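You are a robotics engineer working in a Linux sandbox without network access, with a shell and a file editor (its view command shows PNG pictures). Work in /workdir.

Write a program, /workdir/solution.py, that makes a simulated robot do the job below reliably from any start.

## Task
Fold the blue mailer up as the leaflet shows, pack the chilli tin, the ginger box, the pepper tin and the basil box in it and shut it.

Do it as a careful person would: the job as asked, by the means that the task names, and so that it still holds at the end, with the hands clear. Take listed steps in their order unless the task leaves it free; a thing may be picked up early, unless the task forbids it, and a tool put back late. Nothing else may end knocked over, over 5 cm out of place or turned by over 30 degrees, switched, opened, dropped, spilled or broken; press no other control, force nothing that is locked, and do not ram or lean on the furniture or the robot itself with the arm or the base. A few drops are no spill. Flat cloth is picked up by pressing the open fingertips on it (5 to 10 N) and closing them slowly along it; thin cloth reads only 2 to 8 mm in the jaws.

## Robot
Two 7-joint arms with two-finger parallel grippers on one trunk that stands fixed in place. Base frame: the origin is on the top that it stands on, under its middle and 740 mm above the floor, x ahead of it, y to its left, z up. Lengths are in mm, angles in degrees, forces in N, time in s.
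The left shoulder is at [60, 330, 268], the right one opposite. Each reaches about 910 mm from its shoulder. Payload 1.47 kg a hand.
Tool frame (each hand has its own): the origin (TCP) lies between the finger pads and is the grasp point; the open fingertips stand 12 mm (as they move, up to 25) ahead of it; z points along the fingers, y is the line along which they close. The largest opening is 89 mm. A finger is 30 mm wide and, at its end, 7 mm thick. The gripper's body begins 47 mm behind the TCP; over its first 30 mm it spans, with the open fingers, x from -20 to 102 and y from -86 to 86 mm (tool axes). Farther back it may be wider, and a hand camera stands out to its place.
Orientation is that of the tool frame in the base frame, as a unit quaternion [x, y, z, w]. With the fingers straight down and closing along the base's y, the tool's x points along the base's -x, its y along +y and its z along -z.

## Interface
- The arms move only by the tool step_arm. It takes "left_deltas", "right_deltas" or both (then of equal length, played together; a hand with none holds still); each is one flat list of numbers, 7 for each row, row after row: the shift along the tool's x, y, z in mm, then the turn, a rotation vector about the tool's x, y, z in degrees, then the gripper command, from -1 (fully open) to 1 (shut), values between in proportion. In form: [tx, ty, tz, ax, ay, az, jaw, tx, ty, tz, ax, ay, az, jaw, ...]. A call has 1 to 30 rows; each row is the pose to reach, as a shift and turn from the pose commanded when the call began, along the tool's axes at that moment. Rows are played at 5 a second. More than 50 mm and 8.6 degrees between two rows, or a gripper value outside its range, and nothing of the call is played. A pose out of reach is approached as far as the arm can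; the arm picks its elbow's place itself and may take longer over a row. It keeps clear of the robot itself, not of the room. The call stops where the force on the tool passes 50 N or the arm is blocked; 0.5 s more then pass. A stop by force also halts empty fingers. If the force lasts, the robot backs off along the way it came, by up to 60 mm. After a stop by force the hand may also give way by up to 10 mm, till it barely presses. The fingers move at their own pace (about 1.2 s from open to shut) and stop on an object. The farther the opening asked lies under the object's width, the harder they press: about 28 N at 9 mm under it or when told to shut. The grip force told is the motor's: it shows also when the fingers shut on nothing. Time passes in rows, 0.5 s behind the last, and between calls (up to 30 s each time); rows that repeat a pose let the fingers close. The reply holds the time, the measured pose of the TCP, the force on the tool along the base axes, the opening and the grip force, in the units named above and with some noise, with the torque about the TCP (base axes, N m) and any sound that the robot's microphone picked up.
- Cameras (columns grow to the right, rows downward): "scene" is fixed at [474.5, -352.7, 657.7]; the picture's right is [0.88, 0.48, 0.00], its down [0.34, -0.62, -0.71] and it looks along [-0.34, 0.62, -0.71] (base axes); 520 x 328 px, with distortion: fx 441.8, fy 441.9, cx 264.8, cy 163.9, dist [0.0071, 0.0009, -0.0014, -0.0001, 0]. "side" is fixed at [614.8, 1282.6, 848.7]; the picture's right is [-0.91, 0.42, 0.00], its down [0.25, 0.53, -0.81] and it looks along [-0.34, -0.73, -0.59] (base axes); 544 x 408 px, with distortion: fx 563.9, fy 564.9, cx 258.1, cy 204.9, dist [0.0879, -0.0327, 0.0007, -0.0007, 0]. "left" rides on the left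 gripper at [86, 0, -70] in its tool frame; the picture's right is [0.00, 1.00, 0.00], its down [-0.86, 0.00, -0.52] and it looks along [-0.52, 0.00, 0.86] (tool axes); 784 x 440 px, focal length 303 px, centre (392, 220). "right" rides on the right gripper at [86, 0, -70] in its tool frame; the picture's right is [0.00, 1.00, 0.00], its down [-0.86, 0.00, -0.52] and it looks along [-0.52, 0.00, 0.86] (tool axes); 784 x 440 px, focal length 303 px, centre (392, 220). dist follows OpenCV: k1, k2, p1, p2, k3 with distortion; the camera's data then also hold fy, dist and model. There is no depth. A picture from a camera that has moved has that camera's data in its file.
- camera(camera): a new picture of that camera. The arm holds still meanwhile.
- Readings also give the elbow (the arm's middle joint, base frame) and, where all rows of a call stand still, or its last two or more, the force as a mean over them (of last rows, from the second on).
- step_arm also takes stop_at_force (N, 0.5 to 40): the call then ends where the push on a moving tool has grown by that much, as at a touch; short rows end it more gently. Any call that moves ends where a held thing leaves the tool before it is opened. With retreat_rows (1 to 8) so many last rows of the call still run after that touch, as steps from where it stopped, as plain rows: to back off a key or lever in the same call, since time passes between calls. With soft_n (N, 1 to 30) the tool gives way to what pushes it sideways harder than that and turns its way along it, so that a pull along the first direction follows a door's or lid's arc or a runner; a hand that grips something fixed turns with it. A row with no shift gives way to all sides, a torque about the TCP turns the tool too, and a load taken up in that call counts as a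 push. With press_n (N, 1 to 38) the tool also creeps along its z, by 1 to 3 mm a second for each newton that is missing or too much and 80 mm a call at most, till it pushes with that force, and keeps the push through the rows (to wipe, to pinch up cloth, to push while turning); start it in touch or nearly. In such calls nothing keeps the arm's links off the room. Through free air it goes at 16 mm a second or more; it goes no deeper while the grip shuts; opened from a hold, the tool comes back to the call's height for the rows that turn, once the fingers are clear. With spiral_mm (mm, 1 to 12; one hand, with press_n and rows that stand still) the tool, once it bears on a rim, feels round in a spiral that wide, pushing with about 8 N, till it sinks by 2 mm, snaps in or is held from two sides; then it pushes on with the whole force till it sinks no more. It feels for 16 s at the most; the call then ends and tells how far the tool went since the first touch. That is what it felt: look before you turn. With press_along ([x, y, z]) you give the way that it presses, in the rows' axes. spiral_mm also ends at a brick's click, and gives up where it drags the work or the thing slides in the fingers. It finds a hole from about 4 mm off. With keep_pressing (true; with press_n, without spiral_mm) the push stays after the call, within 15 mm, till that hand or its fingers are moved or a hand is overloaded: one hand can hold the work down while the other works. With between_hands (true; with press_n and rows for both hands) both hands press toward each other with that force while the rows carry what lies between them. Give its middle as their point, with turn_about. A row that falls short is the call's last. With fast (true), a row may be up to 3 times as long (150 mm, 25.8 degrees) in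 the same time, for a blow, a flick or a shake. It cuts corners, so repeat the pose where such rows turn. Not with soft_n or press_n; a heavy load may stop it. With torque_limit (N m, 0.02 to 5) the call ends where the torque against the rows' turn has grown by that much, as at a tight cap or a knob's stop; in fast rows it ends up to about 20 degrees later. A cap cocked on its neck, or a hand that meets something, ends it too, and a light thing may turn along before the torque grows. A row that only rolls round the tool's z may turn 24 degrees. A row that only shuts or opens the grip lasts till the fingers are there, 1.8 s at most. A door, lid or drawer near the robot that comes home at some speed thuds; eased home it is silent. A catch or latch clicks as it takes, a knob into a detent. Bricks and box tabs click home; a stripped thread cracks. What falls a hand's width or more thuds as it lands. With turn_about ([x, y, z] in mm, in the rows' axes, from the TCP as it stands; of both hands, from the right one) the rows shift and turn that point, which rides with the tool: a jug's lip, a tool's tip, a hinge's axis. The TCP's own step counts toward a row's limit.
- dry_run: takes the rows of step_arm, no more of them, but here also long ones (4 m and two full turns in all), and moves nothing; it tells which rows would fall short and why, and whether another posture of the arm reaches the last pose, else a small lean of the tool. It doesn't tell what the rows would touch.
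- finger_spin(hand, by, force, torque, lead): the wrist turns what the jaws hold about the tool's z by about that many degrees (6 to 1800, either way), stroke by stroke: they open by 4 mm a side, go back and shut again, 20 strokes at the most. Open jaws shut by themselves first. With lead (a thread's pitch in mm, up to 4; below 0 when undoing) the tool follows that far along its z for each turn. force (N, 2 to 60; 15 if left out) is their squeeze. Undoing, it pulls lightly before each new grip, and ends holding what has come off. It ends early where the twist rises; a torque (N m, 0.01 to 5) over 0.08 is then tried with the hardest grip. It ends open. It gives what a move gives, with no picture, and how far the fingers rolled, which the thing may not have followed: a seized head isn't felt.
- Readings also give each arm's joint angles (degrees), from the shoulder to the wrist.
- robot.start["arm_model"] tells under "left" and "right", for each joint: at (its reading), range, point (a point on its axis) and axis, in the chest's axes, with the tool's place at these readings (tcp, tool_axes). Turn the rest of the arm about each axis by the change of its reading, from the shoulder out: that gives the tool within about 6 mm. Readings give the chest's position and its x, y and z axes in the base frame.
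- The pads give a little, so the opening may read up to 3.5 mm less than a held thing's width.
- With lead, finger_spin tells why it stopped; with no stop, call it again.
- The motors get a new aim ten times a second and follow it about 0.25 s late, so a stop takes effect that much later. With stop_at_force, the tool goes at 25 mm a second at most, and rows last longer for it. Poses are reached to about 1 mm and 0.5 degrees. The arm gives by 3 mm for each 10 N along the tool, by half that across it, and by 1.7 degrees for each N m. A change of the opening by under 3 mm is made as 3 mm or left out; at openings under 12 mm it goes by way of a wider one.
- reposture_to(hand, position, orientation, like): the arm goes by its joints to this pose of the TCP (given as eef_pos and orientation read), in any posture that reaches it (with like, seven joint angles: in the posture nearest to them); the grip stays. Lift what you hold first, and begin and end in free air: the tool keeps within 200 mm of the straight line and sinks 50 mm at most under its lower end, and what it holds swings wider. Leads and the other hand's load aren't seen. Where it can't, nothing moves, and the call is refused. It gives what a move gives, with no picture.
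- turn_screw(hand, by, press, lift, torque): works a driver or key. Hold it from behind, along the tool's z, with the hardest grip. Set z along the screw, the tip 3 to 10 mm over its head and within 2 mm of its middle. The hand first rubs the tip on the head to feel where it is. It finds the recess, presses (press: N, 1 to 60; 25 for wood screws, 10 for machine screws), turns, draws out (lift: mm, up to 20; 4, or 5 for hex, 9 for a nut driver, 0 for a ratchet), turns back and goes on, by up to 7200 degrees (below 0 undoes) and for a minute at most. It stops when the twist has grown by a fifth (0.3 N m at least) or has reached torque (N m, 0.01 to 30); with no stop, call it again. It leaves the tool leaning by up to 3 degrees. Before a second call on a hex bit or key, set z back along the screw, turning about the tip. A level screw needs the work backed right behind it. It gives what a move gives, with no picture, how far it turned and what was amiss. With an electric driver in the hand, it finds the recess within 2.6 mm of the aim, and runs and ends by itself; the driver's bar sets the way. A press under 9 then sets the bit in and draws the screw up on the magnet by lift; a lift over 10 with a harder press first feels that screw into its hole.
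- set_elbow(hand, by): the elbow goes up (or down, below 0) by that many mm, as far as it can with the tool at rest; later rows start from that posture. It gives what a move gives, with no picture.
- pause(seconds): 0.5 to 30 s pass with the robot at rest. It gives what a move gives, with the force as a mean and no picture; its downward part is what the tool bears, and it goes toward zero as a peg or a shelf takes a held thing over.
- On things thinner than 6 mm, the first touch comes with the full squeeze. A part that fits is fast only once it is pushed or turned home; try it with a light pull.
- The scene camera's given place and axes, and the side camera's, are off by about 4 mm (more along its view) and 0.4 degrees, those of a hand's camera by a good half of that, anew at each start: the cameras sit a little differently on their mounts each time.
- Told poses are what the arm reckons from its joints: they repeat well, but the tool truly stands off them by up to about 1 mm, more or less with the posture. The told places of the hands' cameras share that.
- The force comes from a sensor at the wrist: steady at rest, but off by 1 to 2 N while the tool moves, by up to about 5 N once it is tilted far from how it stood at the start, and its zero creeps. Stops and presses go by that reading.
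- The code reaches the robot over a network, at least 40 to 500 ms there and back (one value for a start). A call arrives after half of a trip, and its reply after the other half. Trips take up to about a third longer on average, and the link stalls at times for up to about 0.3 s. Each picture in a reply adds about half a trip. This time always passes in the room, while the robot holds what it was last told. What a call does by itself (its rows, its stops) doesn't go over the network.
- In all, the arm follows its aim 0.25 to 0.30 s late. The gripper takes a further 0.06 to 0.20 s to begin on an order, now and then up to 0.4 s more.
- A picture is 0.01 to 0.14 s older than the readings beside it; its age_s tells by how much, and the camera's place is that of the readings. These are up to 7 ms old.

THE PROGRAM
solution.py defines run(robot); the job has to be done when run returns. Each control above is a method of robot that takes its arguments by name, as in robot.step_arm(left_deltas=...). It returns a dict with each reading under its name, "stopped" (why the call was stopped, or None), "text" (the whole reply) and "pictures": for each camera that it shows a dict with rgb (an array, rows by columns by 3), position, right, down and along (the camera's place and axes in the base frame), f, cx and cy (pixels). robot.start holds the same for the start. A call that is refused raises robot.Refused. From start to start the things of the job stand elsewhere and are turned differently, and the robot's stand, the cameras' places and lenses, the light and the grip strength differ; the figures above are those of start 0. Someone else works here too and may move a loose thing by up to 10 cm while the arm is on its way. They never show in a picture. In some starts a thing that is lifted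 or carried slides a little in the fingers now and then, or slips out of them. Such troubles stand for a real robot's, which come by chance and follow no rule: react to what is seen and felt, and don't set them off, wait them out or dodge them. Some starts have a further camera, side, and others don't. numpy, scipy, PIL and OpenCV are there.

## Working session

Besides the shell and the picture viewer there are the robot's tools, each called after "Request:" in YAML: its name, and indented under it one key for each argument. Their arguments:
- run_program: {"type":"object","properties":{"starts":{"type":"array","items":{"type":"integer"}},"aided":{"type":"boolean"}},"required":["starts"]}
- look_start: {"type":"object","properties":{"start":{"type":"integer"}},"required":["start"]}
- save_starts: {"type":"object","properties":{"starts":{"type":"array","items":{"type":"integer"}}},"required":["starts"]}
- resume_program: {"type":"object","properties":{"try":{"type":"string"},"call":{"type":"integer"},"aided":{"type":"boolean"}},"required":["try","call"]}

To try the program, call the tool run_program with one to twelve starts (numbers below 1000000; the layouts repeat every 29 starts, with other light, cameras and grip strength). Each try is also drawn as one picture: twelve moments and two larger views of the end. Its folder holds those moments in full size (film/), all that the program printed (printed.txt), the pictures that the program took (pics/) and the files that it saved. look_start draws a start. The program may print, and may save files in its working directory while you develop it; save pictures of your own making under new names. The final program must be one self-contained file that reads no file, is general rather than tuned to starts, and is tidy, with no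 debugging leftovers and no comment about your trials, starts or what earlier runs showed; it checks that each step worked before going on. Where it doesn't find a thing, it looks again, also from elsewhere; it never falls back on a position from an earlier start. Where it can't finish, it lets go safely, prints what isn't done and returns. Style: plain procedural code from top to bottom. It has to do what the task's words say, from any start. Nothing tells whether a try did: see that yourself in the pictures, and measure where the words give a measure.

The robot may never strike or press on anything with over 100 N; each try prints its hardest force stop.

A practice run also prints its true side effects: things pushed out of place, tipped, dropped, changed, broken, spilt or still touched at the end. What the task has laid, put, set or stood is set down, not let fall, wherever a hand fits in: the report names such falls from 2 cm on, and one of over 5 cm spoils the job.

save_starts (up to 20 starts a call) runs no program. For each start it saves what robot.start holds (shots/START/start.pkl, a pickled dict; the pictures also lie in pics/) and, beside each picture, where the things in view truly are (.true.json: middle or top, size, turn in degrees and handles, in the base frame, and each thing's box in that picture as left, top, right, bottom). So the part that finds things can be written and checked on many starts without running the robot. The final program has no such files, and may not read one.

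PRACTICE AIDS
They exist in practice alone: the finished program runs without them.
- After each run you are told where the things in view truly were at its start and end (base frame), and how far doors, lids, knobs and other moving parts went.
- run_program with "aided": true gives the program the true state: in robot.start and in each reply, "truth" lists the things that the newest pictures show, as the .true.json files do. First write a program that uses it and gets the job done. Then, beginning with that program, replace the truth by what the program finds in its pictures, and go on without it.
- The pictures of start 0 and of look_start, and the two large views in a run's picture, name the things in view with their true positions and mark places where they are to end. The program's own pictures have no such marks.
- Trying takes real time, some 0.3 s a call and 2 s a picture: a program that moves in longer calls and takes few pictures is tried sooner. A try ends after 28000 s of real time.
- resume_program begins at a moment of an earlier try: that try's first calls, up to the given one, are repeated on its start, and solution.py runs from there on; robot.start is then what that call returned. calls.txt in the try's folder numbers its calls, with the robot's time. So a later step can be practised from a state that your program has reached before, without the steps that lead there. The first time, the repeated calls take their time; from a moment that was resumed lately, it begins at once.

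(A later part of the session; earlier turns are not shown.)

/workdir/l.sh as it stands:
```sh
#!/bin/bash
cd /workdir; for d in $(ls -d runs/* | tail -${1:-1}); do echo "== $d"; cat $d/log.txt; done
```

```bash
cd /workdir; ./l.sh | sed -E 's/ (rfe|rbe|lfe|lbe|ro|lo)=(89|90)//g' | cut -c1-170
```

```text
== runs/031_start89
## 2 t=407 start ([330.0, -50.0, 2.0], -90.0, 0) back=85 rt=78 ri=101
## 4 t=407 next ([330.0, -50.0, 2.0], -90.0, 0) back=85 rt=78 ri=101
  #5 t=411 l tip [-627.2 -119.7   54.6] F [-0.6  0.8 -0.2] oF [ 0.2 -0.3 -0.6] op 30.4 0.1  
  #6 t=412 l tip [-626.4 -117.1   44.9] F [-0.7  0.8  0.3] oF [ 0.3 -0.2 -0.4] op 89.0 0.1  
  #7 t=415 l tip [-626.4 -118.4   14.9] F [-0.6  0.5  1.3] oF [ 0.2 -0.3 -0.5] op 73.9 23.4  
  #8 t=417 l tip [-626.4 -118.1   44.9] F [-1.1  0.6 -0.4] oF [ 0.3 -0.3 -0.6] op 73.9 22.9  
weight [-0.2  0.4 -0.7]
  #9 t=418 l tip [-626.1 -118.1  276.4] F [-1.1  0.6 -0.7] oF [ 0.2 -0.4 -0.5] op 73.9 23.2  
  #10 t=422 l tip [ 24.9  23.6 276.9] F [-1.   0.6 -1. ] oF [ 0.4 -0.3 -0.7] op 73.9 23.0  
  #11 t=423 l tip [24.8 24.2 83.8] F [-0.6  0.2 -0.1] oF [ 0.3 -0.3 -0.4] op 73.9 23.2  
  #12 t=424 l tip [24.7 24.4 39.1] F [-1.1  0.5 -0.8] oF [ 0.2 -0.4 -0.5] op 73.9 23.1  
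  #13 t=427 l tip [25.2 24.1 14.1] F [-0.7  0.8  0.5] oF [ 0.2 -0.3 -0.5] op 73.9 23.0 stopped in row 6 (left hand): force 
## 14 t=427 set ([330.0, -50.0, 2.0], -90.0, 0) front=84 back=86 rt=78 ri=101 li=105
  #15 t=429 l tip [25.3 23.9 15.7] F [-0.4  0.7 -0.2] oF [ 0.2 -0.4 -0.6] op 78.7 0.0  
  #16 t=430 l tip [25.1 24.1 29.6] F [-0.9  0.7  0. ] oF [ 0.2 -0.3 -0.7] op 78.7 0.0  
  #17 t=431 l tip [ 25.1  23.3 153.8] F [-0.6  0.9 -0.3] oF [ 0.1 -0.4 -0.6] op 78.7 0.1  
## 18 t=431 out ([330.0, -50.0, 2.0], -90.0, 0) front=84 back=86 rt=78 ri=101
    chilli tin [-630. -204.   15.] -2.0 0
    ginger box [25. 30. 14.] -180.0 0
    pepper tin [-625.  -44.   15.] -2.0 0
    basil box [-622.   36.   15.] -2.0 0
## 20 t=431 next ([330.0, -50.0, 2.0], -90.0, 0) front=84 back=86 rt=78 ri=101
  #21 t=433 l tip [ 24.9  24.1 278.1] F [-0.9  0.4 -0.3] oF [ 0.2 -0.4 -0.6] op 78.7 0.1  
  #22 t=437 l tip [-621.3   42.9  278.3] F [-0.3  1.  -0.2] oF [ 0.2 -0.2 -0.6] op 78.7 0.0  
  #23 t=439 l tip [-621.9   42.6   44.7] F [-0.7  0.7 -0.7] oF [ 0.2 -0.4 -0.7] op 89.0 0.1  
  #24 t=442 l tip [-621.7   42.4   14.8] F [-0.8  0.4  1.1] oF [ 0.4 -0.3 -0.6] op 73.6 22.9  
  #25 t=443 l tip [-621.6   41.6   44.4] F [-0.8  0.6 -0.5] oF [ 0.4 -0.4 -0.7] op 73.6 22.7  
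weight [-0.1  0.1  0.2]
  #26 t=445 l tip [-621.8   41.8  277.1] F [-1.2  1.  -0.2] oF [ 0.2 -0.5 -0.7] op 73.6 22.7  
  #27 t=448 l tip [ 24.8 -28.8 276.9] F [-0.9  0.8 -0.5] oF [ 0.2 -0.4 -0.6] op 73.6 23.0  
  #28 t=449 l tip [ 24.5 -28.5  83.5] F [-1.1  0.9 -0.5] oF [ 0.2 -0.4 -0.5] op 73.6 23.0  
  #29 t=450 l tip [ 24.5 -27.9  39.5] F [-0.9  0.1 -0.3] oF [ 0.3 -0.2 -0.8] op 73.6 22.6  
  #30 t=453 l tip [ 25.4 -27.9  14.1] F [-0.2  0.6  0.4] oF [ 0.3 -0.4 -0.7] op 73.6 22.6 stopped in row 6 (left hand): force 
## 31 t=453 set ([330.0, -50.0, 2.0], -90.0, 0) front=84 back=86 rt=78 ri=101 lt=74 li=105
  #32 t=454 l tip [ 25.4 -28.2  16.1] F [-0.3  0.7 -0.2] oF [ 0.3 -0.3 -0.6] op 79.7 0.1  
  #33 t=456 l tip [ 24.8 -29.   29.9] F [-0.4  0.6 -0.3] oF [ 0.4 -0.4 -0.7] op 79.7 0.0  
  #34 t=457 l tip [ -0.1 -21.9  33.3] F [-0.6  0.6 -0.4] oF [ 0.1 -0.5 -0.6] op 0.0 13.5  
  #35 t=462 l tip [-5.2 25.7 18. ] F [-0.6  0.9 -0.2] oF [ 0.5 -0.3 -0.8] op 0.0 16.3  
## 36 t=462 pushed ([331.0, -53.0, 2.0], -90.0, 0) front=83 back=86 rt=78 ri=101 lt=74 li=105
  #37 t=464 l tip [ -5.6  26.1 145. ] F [-0.7  0.5 -0.4] oF [ 0.2 -0.3 -0.5] op 0.0 17.3  
## 38 t=464 out ([331.0, -53.0, 2.0], -90.0, 0) front=83 back=86 rt=78 lt=74 li=105
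    chilli tin [-630. -204.   15.] -2.0 0
    ginger box [50. 31. 14.] -179.0 0
    pepper tin [-625.  -44.   15.] -2.0 0
    basil box [ 50. -21.  14.] -180.0 0
## 40 t=464 next ([331.0, -53.0, 2.0], -90.0, 0) front=83 back=86 rt=78 lt=74 li=105
   route -10 [array([352.1, -45. , 295. ]), array([135. , 579.7, 295. ])]
  #41 t=466 l tip [ -8.5  24.8 268.9] F [-1.1  0.9 -0.5] oF [ 0.2 -0.4 -0.8] op 0.0 16.3  
  #42 t=470 l tip [-633.3 -200.5  270. ] F [-0.6  0.5 -0.5] oF [ 0.3 -0.4 -0.5] op 0.0 16.0  
  #43 t=471 l tip [-633.  -198.5   42.9] F [-1.2  1.3 -0.2] oF [ 0.2 -0.3 -0.6] op 78.1 0.1  
  #44 t=472 l tip [-632.9 -197.9   46.6] F [-1.1  0.6 -0.2] oF [ 0.2 -0.5 -0.7] op 89.0 0.1  
  #45 t=475 l tip [-633.  -198.9   14.9] F [-0.9  0.7  0.1] oF [ 0.1 -0.3 -0.6] op 70.1 22.8  
  #46 t=477 l tip [-633.  -199.4   44.3] F [-0.9  0.7 -1.2] oF [ 0.2 -0.4 -0.7] op 70.1 23.2  
weight [ 0.1 -0.2 -1. ]
   route -1 [array([135. , 579.7, 295. ]), array([161. , 665.9, 295. ]), array([409.9, -85.6, 295. ]), array([352. , -16.8, 295. ])]
  #47 t=478 l tip [-632.8 -199.1  275.5] F [-0.7  1.  -0.9] oF [ 0.1 -0.5 -0.6] op 70.1 23.0  
  #48 t=480 l tip [-719.1 -173.3  275.9] F [-0.8  0.9 -0.7] oF [ 0.1 -0.3 -0.7] op 70.1 23.0  
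  #49 t=484 l tip [ 30.5  81.8 275.5] F [-1.3  0.9 -1.2] oF [ 0.1 -0.4 -0.6] op 70.1 22.9  
  #50 t=485 l tip [-38.5  23.8 275.9] F [-0.7  0.4 -0.8] oF [ 0.1 -0.4 -0.6] op 70.1 22.8  
  #51 t=487 l tip [-38.4  23.7  87.1] F [-1.2  0.7 -1.3] oF [ 0.2 -0.4 -0.6] op 70.1 22.8  
  #52 t=488 l tip [-38.1  24.   43.3] F [-0.9  0.8 -1.3] oF [ 0.1 -0.3 -0.6] op 70.1 22.8  
  #53 t=490 l tip [-38.   23.5  22. ] F [-1.2  0.4  0.4] oF [ 0.2 -0.4 -0.6] op 70.1 23.1 stopped in row 6 (left hand): force 
## 54 t=490 set ([331.0, -53.0, 2.0], -90.0, 0) front=83 back=86 ri=101 lt=74 li=105
  #55 t=492 l tip [-37.9  23.3  23.2] F [-1.2  0.9 -0.1] oF [ 0.1 -0.5 -0.6] op 73.9 0.1  
  #56 t=493 l tip [-38.2  23.8  37.6] F [-0.7  1.  -0.2] oF [ 0.1 -0.4 -0.6] op 73.9 0.1  
  #57 t=494 l tip [-38.1  23.6 152. ] F [-1.2  0.5 -0.8] oF [ 0.1 -0.4 -0.7] op 73.9 0.1  
## 58 t=494 out ([331.0, -53.0, 2.0], -90.0, 0) front=83 back=86 lt=74 li=105
    chilli tin [-38.  28.  14.] 179.0 0
    ginger box [47. 30. 14.] -179.0 0
    pepper tin [-628.  -45.   15.] -2.0 0
    basil box [ 47. -22.  14.] -180.0 0
## 60 t=494 next ([331.0, -53.0, 2.0], -90.0, 0) front=83 back=86 lt=74 li=105
  #61 t=497 l tip [-38.4  23.7 277.8] F [-1.1  0.6 -0.5] oF [ 0.1 -0.3 -0.7] op 73.9 0.1  
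  #62 t=500 l tip [-627.3  -38.1  277.5] F [-1.   0.7 -0.6] oF [ 0.1 -0.5 -0.7] op 73.9 0.0  
  #63 t=502 l tip [-627.8  -37.9   46.7] F [-0.8  1.2 -0.1] oF [ 0.3 -0.4 -0.5] op 89.0 0.0  
  #64 t=505 l tip [-627.8  -38.4   14.9] F [-0.6  0.7  0. ] oF [-0.  -0.4 -0.7] op 70.1 23.1  
  #65 t=506 l tip [-627.5  -38.9   44.7] F [-1.   0.5 -1.1] oF [ 0.1 -0.3 -0.7] op 70.1 23.1  
weight [-0.7  0.2 -1. ]
  #66 t=509 l tip [-627.6  -38.8  275.6] F [-0.5  0.9 -0.5] oF [ 0.1 -0.5 -0.5] op 70.1 22.4  
  #67 t=512 l tip [-38.1 -28.1 275.5] F [-1.1  0.5 -0.6] oF [-0.  -0.3 -0.5] op 70.1 23.0  
  #68 t=514 l tip [-38.2 -27.7  87.5] F [-0.3  0.6 -0.7] oF [ 0.1 -0.4 -0.6] op 70.1 22.6  
  #69 t=515 l tip [-37.9 -27.6  44.3] F [-1.2  1.  -1.1] oF [ 0.1 -0.6 -0.7] op 70.1 22.8  
  #70 t=517 l tip [-38.6 -27.6  21.6] F [-1.3  1.  -0.3] oF [ 0.2 -0.5 -0.7] op 70.1 23.2 stopped in row 6 (left hand): force 
## 71 t=517 set ([331.0, -54.0, 2.0], -90.0, 0) front=83 back=86 rt=78 ri=101 lt=74 li=105
  #72 t=519 l tip [-38.2 -27.9  22.8] F [-0.9  0.8 -0.4] oF [ 0.1 -0.5 -0.8] op 73.9 0.1  
  #73 t=520 l tip [-37.9 -27.9  36.6] F [-1.1  0.8 -0.7] oF [-0.  -0.5 -0.4] op 73.9 0.1  
  #74 t=521 l tip [-37.5 -28.1 152. ] F [-1.2  0.7 -0.5] oF [-0.  -0.5 -0.6] op 73.9 0.1  
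## 75 t=521 out ([331.0, -54.0, 2.0], -90.0, 0) front=83 back=86 rt=78 lt=74 li=105
    chilli tin [-38.  28.  14.] 179.0 0
    ginger box [47. 30. 14.] -179.0 0
    pepper tin [-38. -22.  14.] -179.0 0
    basil box [ 48. -22.  14.] -180.0 0
wing 32.033127659840154
  #76 t=523 l tip [-38.  -28.1 211.1] F [-1.2  0.4 -0.4] oF [ 0.2 -0.3 -0.6] op 73.9 0.0  
  #77 t=529 l tip [-113.4  -10.2  213.3] F [-0.9  0.8 -0.3] oF [ 0.2 -0.5 -0.7] op 73.9 0.1  
  #78 t=530 l tip [-112.4   -9.8   89.9] F [-0.6  0.9 -0.2] oF [ 0.2 -0.5 -0.7] op 0.0 16.5  
  #79 t=532 l tip [-111.7  -10.1   67.2] F [-1.2  0.5 -0.3] oF [ 0.2 -0.5 -0.7] op 0.0 17.0  
  #80 t=534 l tip [-109.5   -8.5   63.3] F [-3.8 -6.4 21.5] oF [ 0.1 -0.5 -0.7] op 0.0 16.8  ['heard: click, click']
## 81 t=534 held ([331.0, -54.0, 2.0], -90.0, 0) front=84 back=86 lt=80 li=100
  #82 t=536 r tip [306.8  87.7 204.3] F [-0.1 -0.5 -0.8] oF [-3.6 -6.1 21.8] op 40.3 0.1  
  #83 t=541 r tip [164.5 109.1 205.5] F [-0.3 -0.3 -0.7] oF [-3.3 -5.5 21.4] op 40.3 0.0  
  #84 t=542 r tip [163.9 108.3 121.5] F [-0.2 -0.6 -0.5] oF [-3.6 -5.5 21.2] op 0.0 11.6  
  #85 t=545 r tip [132.8  50.1 122. ] F [ 2.2  2.1 -0.8] oF [-4.5 -4.4 21.3] op 0.0 16.6  
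## 87 t=545 half ([331.0, -54.0, 2.0], -90.0, 0) back=91 rw=21 rt=79 ri=100 lt=80 li=100
  #88 t=549 r tip [ 80.   30.2 127. ] F [11.5 -1.5 11.4] oF [-12.6  -2.4  22.9] op 0.0 16.7  
## 91 t=552 pushed ([338.0, -56.0, 15.0], -87.0, 8) back=79 rw=113 rt=79 ri=100 lfe=91 lt=90 li=89
  #92 t=555 r tip [164.5 108.8 121.3] F [ 0.1 -0.3 -0.8] oF [ 1.6 -0.2 18.3] op 0.0 17.1  
## 94 t=555 wing ([339.0, -57.0, 3.0], -87.0, 1) front=86 back=91 rw=64 rt=79 lt=90 li=89
  #95 t=557 l tip [-117.5  -11.9   73.8] F [-1.   0.2 -0.1] oF [-0.  -0.4 -0.8] op 0.0 17.2  
wing 20.642020388721335
  #96 t=559 r tip [112.1 -10.   88.4] F [-0.4 -0.4 -0.4] oF [-0.9  0.6  0. ] op 0.0 16.8  
  #97 t=561 r tip [111.2  -5.3  78. ] F [ 1.8 -8.4 20.5] oF [-1.4  1.4  1.2] op 0.0 17.1  ['heard: click, click']
  #98 t=562 r tip [110.9  -4.7  77.2] F [ 2.5 -6.8 20.5] oF [-0.7  0.6  0.3] op 0.0 17.1  
## 99 t=562 held ([347.0, -57.0, 11.0], -84.0, 9) rw=64 rt=82 ri=97 lt=90 li=89
  #100 t=565 l tip [-164.9   98.3  122.2] F [-0.5  0.7 -0.5] oF [ 2.2 -6.9 20. ] op 0.0 16.8  
  #101 t=568 l tip [-132.2   38.4  122.4] F [-1.5  1.6  0.2] oF [ 2.7 -7.7 17.1] op 0.0 17.5  
## 103 t=568 half ([338.0, -67.0, 7.0], -75.0, 5) front=89 back=85 rw=72 rt=82 ri=97 lw=7 lt=90
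  #104 t=572 l tip [-86.5  14.6 124.4] F [-9.6  1.7  7.9] oF [ 3.8 -1.4  5.1] op 0.0 17.2  
## 107 t=574 pushed ([342.0, -73.0, 2.0], -63.0, 0) front=89 lid=20 flap=26 rw=79 rt=89 ri=92 lt=90
  #108 t=578 l tip [-164.7   98.   121.7] F [-0.6  0.6 -0.1] oF [ 1.4 -0.4  4.8] op 0.0 17.5  
## 110 t=578 wing ([341.0, -73.0, 2.0], -62.0, 0) front=89 back=91 lid=20 flap=25 rw=79 rt=89 ri=91
flap -14.76136299922718
  #111 t=582 l tip [-62.4  11.9 239.7] F [-0.7  0.8 -0.3] oF [ 1.1 -1.3  5.1] op 49.6 0.0  
  #112 t=585 l tip [-60.5  10.9 190.5] F [-0.3 -0.4  3.4] oF [0.4 0.  4.6] op 0.0 18.1  
## 114 t=585 pinched ([341.0, -73.0, 2.0], -62.0, 0) front=89 lid=9 flap=77 rw=64 rt=89 ri=90 lt=89
  #115 t=588 l tip [-60.6   7.  186.6] F [ 0.7 -0.7  3.3] oF [ 0.4 -0.1  4.9] op 0.0 17.3  
## 117 t=588 half ([341.0, -73.0, 2.0], -62.0, 0) front=90 back=88 lid=10 flap=82 rw=64 rt=89 ri=90
  #118 t=589 l tip [-60.7   7.1 186.6] F [ 0.4 -0.8  3.1] oF [0.4 0.  4.8] op 0.0 17.5  
## 121 t=592 tilted ([341.0, -73.0, 2.0], -62.0, 0) front=90 back=88 lid=10 flap=82 rw=64 rt=89 ri=90
  #122 t=595 l tip [-62.   16.2 190.7] F [-1.1 -0.1  2.4] oF [ 0.4 -0.1  4.9] op 0.0 18.3  
  #123 t=597 l tip [-62.1  16.6 190.8] F [-0.7  2.3  0.9] oF [ 0.2 -1.1  4.7] op 40.0 0.1  
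  #124 t=598 l tip [-62.4  12.4 259.4] F [-0.   1.   0.1] oF [ 0.4 -0.   4.8] op 40.0 0.1  
## 126 t=598 flap ([341.0, -73.0, 2.0], -62.0, 0) front=90 back=91 lid=9 flap=47 rw=64 rt=89 ri=90
shut -7.637894087955681
  #127 t=601 l tip [ -9.6 102.9 233.8] F [-0.5  0.6 -0.4] oF [ 0.2 -0.2  4.9] op 40.0 0.1  
  #128 t=602 l tip [ -9.9 103.4 245.2] F [-0.7  1.  -0.4] oF [ 0.3 -0.3  5. ] op 88.0 0.0  
  #129 t=606 l tip [ -8.9  75.8 182.6] F [-0.2  0.8  4.5] oF [ 0.3 -0.4  5. ] op 89.0 1.8  
## 131 t=606 shut ([341.0, -73.0, 2.0], -62.0, 0) front=90 back=91 lid=14 flap=47 rw=62 rt=89 ri=90
  #132 t=611 l tip [ -5.7  21.9 149.4] F [-10.9  18.6  31.8] oF [  1.8 -13.7   1.8] op 80.6 0.1  
## 134 t=611 shut ([340.0, -75.0, 2.0], -61.0, 0) front=88 back=91 lid=20 flap=54 rw=55 rt=90 ri=89
  #135 t=613 l tip [ -8.3  -3.8 113.4] F [-5.2 -1.2 16.7] oF [ 0.  -0.1  1.3] op 89.0 1.5  
## 137 t=613 shut ([341.0, -75.0, 2.0], -60.0, 0) front=89 lid=25 flap=75 rw=51 rt=95 ri=85 lt=89
  #138 t=615 l tip [ -7.6  -5.7 112.2] F [-15.4  -1.   34.6] oF [ 2.1 -1.9  0.3] op 88.3 0.8  
## 140 t=615 shut ([341.0, -75.0, 2.0], -60.0, 0) front=89 lid=26 flap=75 rw=48 rt=96 ri=84 lt=89
  #141 t=617 l tip [ -7.3  -5.4 112.9] F [-3.2  2.3  5. ] oF [-0.5 -0.1  0.8] op 88.0 0.4 stopped in row 3 (left hand): the force on the tool passed its limit at 58 N (th
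   !! step_arm stopped in row 3 (left hand): the force on the tool passed its limit at 58 N (the readings are from after the stop); the commanded pose is now the measured
## 143 t=617 shut ([341.0, -75.0, 2.0], -60.0, 0) front=89 lid=26 flap=75 rw=45 rt=95 ri=85 lt=89
  #144 t=620 l tip [ -6.3  -8.8 112.1] F [-2.5  2.9  5.3] oF [-0.5 -0.2  0.2] op 88.0 0.3 stopped in row 6 (left hand): the force on the tool passed its limit at 59 N (th
   !! step_arm stopped in row 6 (left hand): the force on the tool passed its limit at 59 N (the readings are from after the stop); the commanded pose is now the measured
## 146 t=620 shut ([340.0, -75.0, 2.0], -60.0, 0) front=89 lid=27 flap=73 rw=40 rt=96 ri=84 lt=89
  #147 t=622 l tip [ -3.6 -25.3 111.5] F [-3.  -2.2  7.2] oF [ 0.2 -0.8 -0.2] op 88.0 0.2 stopped in row 6 (left hand): the force on the tool passed its limit at 62 N (th
   !! step_arm stopped in row 6 (left hand): the force on the tool passed its limit at 62 N (the readings are from after the stop); the commanded pose is now the measured
## 149 t=622 slid ([327.0, -84.0, 2.0], -56.0, 0) front=89 lid=27 flap=73 rw=35 rt=95 ri=85 lt=89
  #150 t=624 l tip [ -3.4 -25.2 111.7] F [-2.7 -1.7  7. ] oF [ 0.4 -0.3 -0.4] op 88.0 0.5  
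## 152 t=624 pressed ([327.0, -84.0, 2.0], -56.0, 0) front=89 lid=27 flap=73 rw=35 rt=95 ri=85 lt=89
  #153 t=626 l tip [ -3.9 -23.  132.9] F [-0.1  0.5 -0.2] oF [-0.2 -0.1  0. ] op 88.0 0.0  
## 155 t=626 up ([327.0, -84.0, 2.0], -56.0, 0) front=89 lid=19 flap=69 rw=50 rt=95 ri=85 lt=89
  #156 t=628 r tip [ 87.5 -56.5  88.6] F [-0.  -0.1 -0.6] oF [-0.1  1.3  0.2] op 0.0 17.2  
  #157 t=629 r tip [ 88.  -56.2 125.4] F [-0.3 -0.5 -1. ] oF [-0.1  1.5  0. ] op 0.0 17.1  
  #158 t=630 l tip [ -4.3 -23.8 216.5] F [-0.5  1.   0.2] oF [-0.1 -0.5 -0.8] op 88.0 0.1  
  #159 t=634 l tip [-347.3  272.2  216.9] F [-0.3  1.1  0.2] oF [-0.2 -0.4 -0.7] op 88.0 0.0  
  #160 t=635 l tip [-346.9  271.5  157.3] F [-0.6  0.9 -0.6] oF [-0.1 -0.5 -0.6] op 88.0 0.1  
  #161 t=637 r tip [291.2 -65.9 145. ] F [-0.4 -0.8 -0.3] oF [-0.6  0.9  0.1] op 0.0 16.6  
## 164 t=642 end ([327.0, -84.0, 2.0], -56.0, 0) front=89 back=91 lid=13 flap=58 rw=50 rt=95 ri=85
end 164 642.5 [-6.1, -17.1, 1.1, 144.4, 0.3, 52.7, 129.8] [-9.2, -16.7, 4.2, 144.1, 1.4, 52.7, 115.0]
```

```bash
cd /workdir && cat dev/core.py
```

```text
"""Fold the blue mailer, pack the four spices in it and shut it."""
import cv2
import numpy as np
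from scipy.spatial.transform import Rotation

HANDS = ('left', 'right')
OTHER = {'left': 'right', 'right': 'left'}
UP = np.array([0.0, 0.0, 1.0])
OPEN = 88.8
S = {}


class Failed(Exception):
    """A step that could not be done."""


# ---------------------------------------------------------------- geometry

def unit(v):
    v = np.asarray(v, float)
    return v / np.maximum(np.linalg.norm(v, axis=-1, keepdims=True), 1e-9)


def sin(degrees):
    return np.sin(np.radians(degrees))


def cos(degrees):
    return np.cos(np.radians(degrees))


def heading(v):
    return np.degrees(np.arctan2(v[..., 1], v[..., 0]))


def wrap(degrees):
    return (degrees + 180) % 360 - 180


def turn(axis, degrees):
    return cv2.Rodrigues(unit(axis) * np.radians(degrees))[0]


def steps(first, last, most):
    return np.linspace(first, last, int(np.ceil(abs(last - first) / most)) + 1)


def to_world(place, points):
    """Points in the mailer's frame, given its place (x, y, yaw), in the base frame."""
    return np.asarray(points, float) @ turn(UP, place[2]).T + [place[0], place[1], 0]


def to_mailer(place, points):
    return (np.asarray(points, float) - [place[0], place[1], 0]) @ turn(UP, place[2])


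def placed(place, pose):
    return to_world(place, pose[0]), turn(UP, place[2]) @ pose[1], pose[2]


def tip_length(jaw):
    """How far the fingertips stand ahead of the TCP."""
    return np.interp(jaw, [0, 10, 20, 35, 50, 65, 78, OPEN], [25.0, 25.8, 26.2, 25.3, 23.8, 21.1, 16.9, 13.1])


def fingers(tip, camera, jaw=0.0, lean=(0, 0)):
    """The pose (TCP, axes, opening) with the fingertips at tip, pointing down.

    camera is the heading of the hand's camera; lean tilts the wrist by that many degrees along x and y.
    """
    axes = turn([-lean[1], lean[0], 0], np.hypot(*lean)) @ turn(UP, camera) @ np.diag([1.0, -1.0, -1.0])
    return np.asarray(tip, float) - tip_length(jaw) * axes[:, 2], axes, jaw


def touching(point, toward, camera, lean=(0, 0)):
    """The pose whose shut fingers reach point with the narrow side that faces toward."""
    tcp, axes, jaw = fingers(point, camera, 0.0, lean)
    return tcp - 15 * np.sign(axes[:, 0] @ toward) * axes[:, 0], axes, jaw


def shifted(pose, by, jaw=None):
    return pose[0] + by, pose[1], pose[2] if jaw is None else jaw


def at_height(pose, z):
    return shifted(pose, UP * (z - pose[0][2]))


# ---------------------------------------------------------------- the blank
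# The mailer's frame: origin in the middle of its floor, u to its right, v toward the lid.
# Each panel: its parent, a point of its crease, the way it extends, and its outline when flat.

PANELS = {
    'floor': (None, (0, 0), (0, 1), [(-103.2, -61.5), (103.2, -61.5), (103.2, 61.5), (-103.2, 61.5)]),
    'front': ('floor', (0, -61.5), (0, -1), [(-100, -61.5), (-100, -124), (-10.5, -124), (-7.4, -116.6), (0, -113.5),
                                             (7.4, -116.6), (10.5, -124), (100, -124), (100, -61.5)]),
    'back': ('floor', (0, 61.5), (0, 1), [(100, 61.5), (100, 124.4), (-100, 124.4), (-100, 61.5)]),
    'lid': ('back', (0, 124.4), (0, 1), [(92, 124.4), (92, 244), (-92, 244), (-92, 124.4)]),
    'flap': ('lid', (0, 244), (0, 1), [(87, 244), (87, 282), (81, 295), (68, 300.5), (-68, 300.5), (-81, 295),
                                       (-87, 282), (-87, 244)]),
}
SIDES = {1: 'right', -1: 'left'}
EAR = [(100, 65), (153, 65), (156.5, 68), (156.5, 106.5), (132, 120), (100, 122)]
WING = [(92, 128), (100, 128), (110, 134), (124, 147), (136, 163), (145.5, 177), (145.5, 218), (92, 237)]
for _s, _side in SIDES.items():
    for _name, _parent, _outline in (
            ('front ear', 'front', [(u, -v) for u, v in EAR[::-1]]),
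            ('back ear', 'back', EAR),
            ('wing', 'lid', WING),
            ('outer', 'floor', [(103.2, -62.5), (166.4, -62.5), (166.4, 62.5), (103.2, 62.5)]),
            ('top', _side + ' outer', [(166.4, -59), (173.1, -59), (173.1, 59), (166.4, 59)]),
            ('inner', _side + ' top', [(173.1, -58.5), (234, -55.5), (234, 55.5), (173.1, 58.5)])):
        PANELS[_side + ' ' + _name] = (_parent, (_s * _outline[0][0], 0), (_s, 0), [(_s * u, v) for u, v in _outline][::_s])


def grid_on(outline):
    """Points some 25 mm apart that cover a flat panel."""
    low, high = np.min(outline, 0), np.max(outline, 0)
    return np.array([(u, v, 1.5) for u in steps(low[0], high[0], 25) for v in steps(low[1], high[1], 25)
                     if cv2.pointPolygonTest(np.float32(outline), (u, v), True) > -8])


GRIDS = {name: grid_on(panel[3]) for name, panel in PANELS.items()}


def panel_frames(angles):
    """For each panel the turn and shift that carry its flat points to their folded places."""
    frames = {None: (np.eye(3), np.zeros(3))}
    for name, (parent, crease, way, _) in PANELS.items():
        fold = turn([way[1], -way[0], 0], angles.get(name, 0.0))
        pivot = np.array([crease[0], crease[1], 1.5])
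        axes, shift = frames[parent]
        frames[name] = axes @ fold, shift + axes @ (pivot - fold @ pivot)
    return frames


def on_panel(angles, name, u, v, z=1.5):
    axes, shift = panel_frames(angles)[name]
    return axes @ [u, v, z] + shift


# ---------------------------------------------------------------- the arms

UPPER_ARM, FOREARM, FOREARM_KINK, WRIST_BEHIND, WRIST_ASIDE = 297.7, 351.2, 12.75, 246.7, 76.0
# Balls (x, y, z, radius) that cover the hand, in its tool frame, and the stand's pole, in the base frame.
HAND_BALLS = np.array([[0, 7, 8, 17], [0, -7, 8, 17], [0, 30, -42, 23], [0, -30, -42, 23], [2, 21, -72, 34],
                       [2, -21, -72, 34], [0, 15, -115, 39], [0, -15, -115, 39], [-38, 0, -100, 26], [94, 0, -80, 25],
                       [60, 0, -108, 18], [0, 0, -165, 50], [0, 0, -215, 48], [0, 0, -255, 50]], float)
POLE_BALLS = np.array([[0, 0, 20, 55], [35, 0, 90, 45], [-30, 0, 100, 55], [-90, 0, 90, 45], [-40, 0, 190, 40],
                       [-55, 0, 260, 40], [-70, 0, 330, 40], [-85, 0, 400, 40], [-100, 0, 470, 40], [-115, 0, 540, 40]], float)


def posture(hand, tcp, axes):
    """Elbow, wrist, joint angles and spare reach for tool poses (arrays), with the elbow straight up."""
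    shoulder, z = S['shoulder'][hand], axes[..., 2]
    aside = unit((shoulder - tcp + WRIST_BEHIND * z) * [1, 1, 0])
    for _ in range(8):
        wrist = tcp - WRIST_BEHIND * z + WRIST_ASIDE * aside
        line = wrist - shoulder
        span, out = np.linalg.norm(line, axis=-1), unit(line * [1, 1, 0])
        d = np.clip(span, 60, UPPER_ARM + FOREARM - 0.1)
        slope = np.degrees(np.arcsin(line[..., 2] / span))
        rise = slope + np.degrees(np.arccos((d * d + UPPER_ARM ** 2 - FOREARM ** 2) / (2 * d * UPPER_ARM)))
        dip = slope - np.degrees(np.arccos((d * d + FOREARM ** 2 - UPPER_ARM ** 2) / (2 * d * FOREARM))) - FOREARM_KINK
        forearm = out * cos(dip)[..., None] + UP * sin(dip)[..., None]
        toward = forearm + 0.5 * out
        aside = unit(0.4 * aside + unit(z * np.sum(toward * z, -1, keepdims=True) - toward))
    elbow = shoulder + UPPER_ARM * (out * cos(rise)[..., None] + UP * sin(rise)[..., None])
    plane, pitch_axis = np.cross(UP, out), np.cross(z, aside)
    twist = np.degrees(np.arctan2(np.sum(np.cross(plane, pitch_axis) * forearm, -1), np.sum(plane * pitch_axis, -1)))
    roll = np.degrees(np.arctan2(np.sum(aside * axes[..., 1], -1), -np.sum(aside * axes[..., 0], -1)))
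    pitch = np.degrees(np.arctan2(-np.sum(forearm * aside, -1), np.sum(forearm * z, -1)))
    way = -1 if hand == 'left' else 1
    joints = np.stack([way * heading(out), 79.85 - rise, 0 * rise, 10.15 + rise - dip, way * twist,
                       pitch, way * roll], -1)
    return elbow, wrist, joints, UPPER_ARM + FOREARM - span


def gap(balls, others):
    """The least distance between two sets of balls."""
    a, b = balls[..., :, None, :], others[..., None, :, :]
    return (np.sqrt(sum((a[..., k] - b[..., k]) ** 2 for k in range(3))) - a[..., 3] - b[..., 3]).min((-1, -2))


def arm_room(hand, poses):
    """For poses in the base frame: balls that cover hand and forearm, and the room (mm) that the arm has left."""
    tcp, axes, jaw = (np.array([pose[k] for pose in poses], float) for k in range(3))
    elbow, wrist, joints, reach = posture(hand, tcp, axes)
    local = np.repeat(HAND_BALLS[None], len(poses), 0)
    local[:, :4, 1] += jaw[:, None] * [0.5, -0.5, 0.4, -0.4]
    local[..., :3] = np.einsum('nij,nbj->nbi', axes, local[..., :3]) + tcp[:, None]
    forearm = wrist[:, None] + (elbow - wrist)[:, None] * np.array([0, 0.22, 0.45, 0.7, 1.0])[:, None]
    balls = np.concatenate([local, np.dstack([forearm, np.full(forearm.shape[:2], 68.0)])], 1).astype(np.float32)
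    room = np.min([reach - 15, 2 * (joints[:, 5] + 15), 2 * (150 - joints[:, 5]), 3 * (178 - joints[:, 3]),
                   175 - abs(joints[:, 6]), 160 - abs(joints[:, 0]), 135 - abs(joints[:, 4]), 3 * (joints[:, 1] + 38),
                   gap(balls[:, :-3], S['columns'][hand]), gap(balls, S['obstacles'])], 0)
    return balls, room


# ---------------------------------------------------------------- moving

def begin(robot):
    S.clear()
    S.update(robot=robot, reply=robot.start, aim={}, hold=dict.fromkeys(HANDS), angles={}, shoulder={}, obstacles=POLE_BALLS)
    for hand in HANDS:
        S['shoulder'][hand] = np.add(robot.start['chest position'], robot.start['arm_model'][hand]['point'][0])
        S['aim'][hand] = measured(hand)
    S['columns'] = {hand: np.array([[p[0], p[1], z, 68 if own == hand or z < 200 else 105]
                                    for own, p in S['shoulder'].items() for z in (20, 80, 140, 210, 280)]) for hand in HANDS}


def measured(hand):
    reply = S['reply']
    return (np.array(reply[hand + '_eef_pos'], float), Rotation.from_quat(reply[hand + '_orientation']).as_matrix(),
            reply[hand + '_opening'])


def force(hand):
    return np.array(S['reply'][hand + '_contact_force'], float)


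def resync(hand):
    """In free air, take the measured pose for the commanded one where the two have come apart."""
    (tcp, axes, jaw), (true_tcp, true_axes, _) = S['aim'][hand], measured(hand)
    if np.linalg.norm(true_tcp - tcp) > 1.4:
        tcp = true_tcp
    if np.degrees(Rotation.from_matrix(axes.T @ true_axes).magnitude()) > 0.7:
        axes = true_axes
    S['aim'][hand] = tcp, axes, jaw


def between(a, b, mm, degrees):
    """Poses from a (left out) to b in even steps."""
    spin = Rotation.from_matrix(a[1].T @ b[1]).as_rotvec()
    count = max(1, int(np.ceil(max(np.linalg.norm(b[0] - a[0]) / mm, np.degrees(np.linalg.norm(spin)) / degrees))))
    return [(a[0] + (b[0] - a[0]) * k / count, a[1] @ cv2.Rodrigues(spin * k / count)[0], b[2]) for k in range(1, count + 1)]


def move(hand, poses, mm=45, degrees=8, **options):
    """Move a hand through poses of the base frame. Returns why it was stopped, or None."""
    path = []
    for pose in poses:
        path += between(path[-1] if path else S['aim'][hand], pose, mm, degrees)
    for first in range(0, len(path), 30):
        tcp, axes, _ = S['aim'][hand]
        rows = [np.r_[axes.T @ (p - tcp), np.degrees(Rotation.from_matrix(axes.T @ r).as_rotvec()),
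                      np.clip(1 - 2 * jaw / OPEN, -1, 1)] for p, r, jaw in path[first:first + 30]]
        S['reply'] = S['robot'].step_arm(**{hand + '_deltas': np.ravel(rows).tolist()}, **options)
        stopped, played = S['reply']['stopped'], [S['aim'][hand]] + path[first:first + 30]
        S['aim'][hand] = played[-1]
        if stopped:
            now = measured(hand)
            line = [pose for a, b in zip(played, played[1:]) for pose in between(a, b, 0.3, 0.5)]
            nearest = min(line, key=lambda pose: np.linalg.norm(pose[0] - now[0]) + 30 * np.linalg.norm(pose[1] - now[1]))
            S['aim'][hand] = nearest if "row's line" in stopped else now[:2] + nearest[2:]
            return stopped
    return None


def move_free(hand, pose, mm=45):
    """Go straight to a pose, going on where a call ends because the fingers left the card."""
    for _ in range(3):
        stopped = move(hand, [pose], mm)
        if not stopped or 'held thing' not in stopped:
            break
    return stopped


def polar(hand, pose):
    """A pose as radius, bearing and height about the shoulder, lean, and roll from straight outward."""
    line, axes = pose[0] - S['shoulder'][hand], pose[1]
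    lean = unit(np.cross(-UP, axes[:, 2])) * np.arccos(np.clip(-axes[2, 2], -1, 1))
    roll = wrap(heading(cv2.Rodrigues(-lean)[0] @ axes[:, 0]) - heading(line))
    return np.array([np.hypot(line[0], line[1]), heading(line), line[2], lean[0], lean[1], roll])


def from_polar(hand, q, jaw):
    axes = cv2.Rodrigues(np.array([q[3], q[4], 0.0]))[0] @ turn(UP, q[1] + q[5]) @ np.diag([1.0, -1.0, -1.0])
    return S['shoulder'][hand] + turn(UP, q[1]) @ [q[0], 0, q[2]], axes, jaw


def arc(hand, start, end, mm):
    """Poses round the shoulder from start to end, which keep the wrist within its roll range."""
    a, b = polar(hand, start), polar(hand, end)
    change = abs(b - a)
    length = np.linalg.norm([change[0], np.radians(change[1]) * max(a[0], b[0]), change[2]])
    count = int(max(length / mm, (abs(b[1] + b[5] - a[1] - a[5]) + np.degrees(change[3] + change[4])) / 18)) + 1
    return [from_polar(hand, a + (b - a) * k / count, end[2]) for k in range(1, count + 1)]
```

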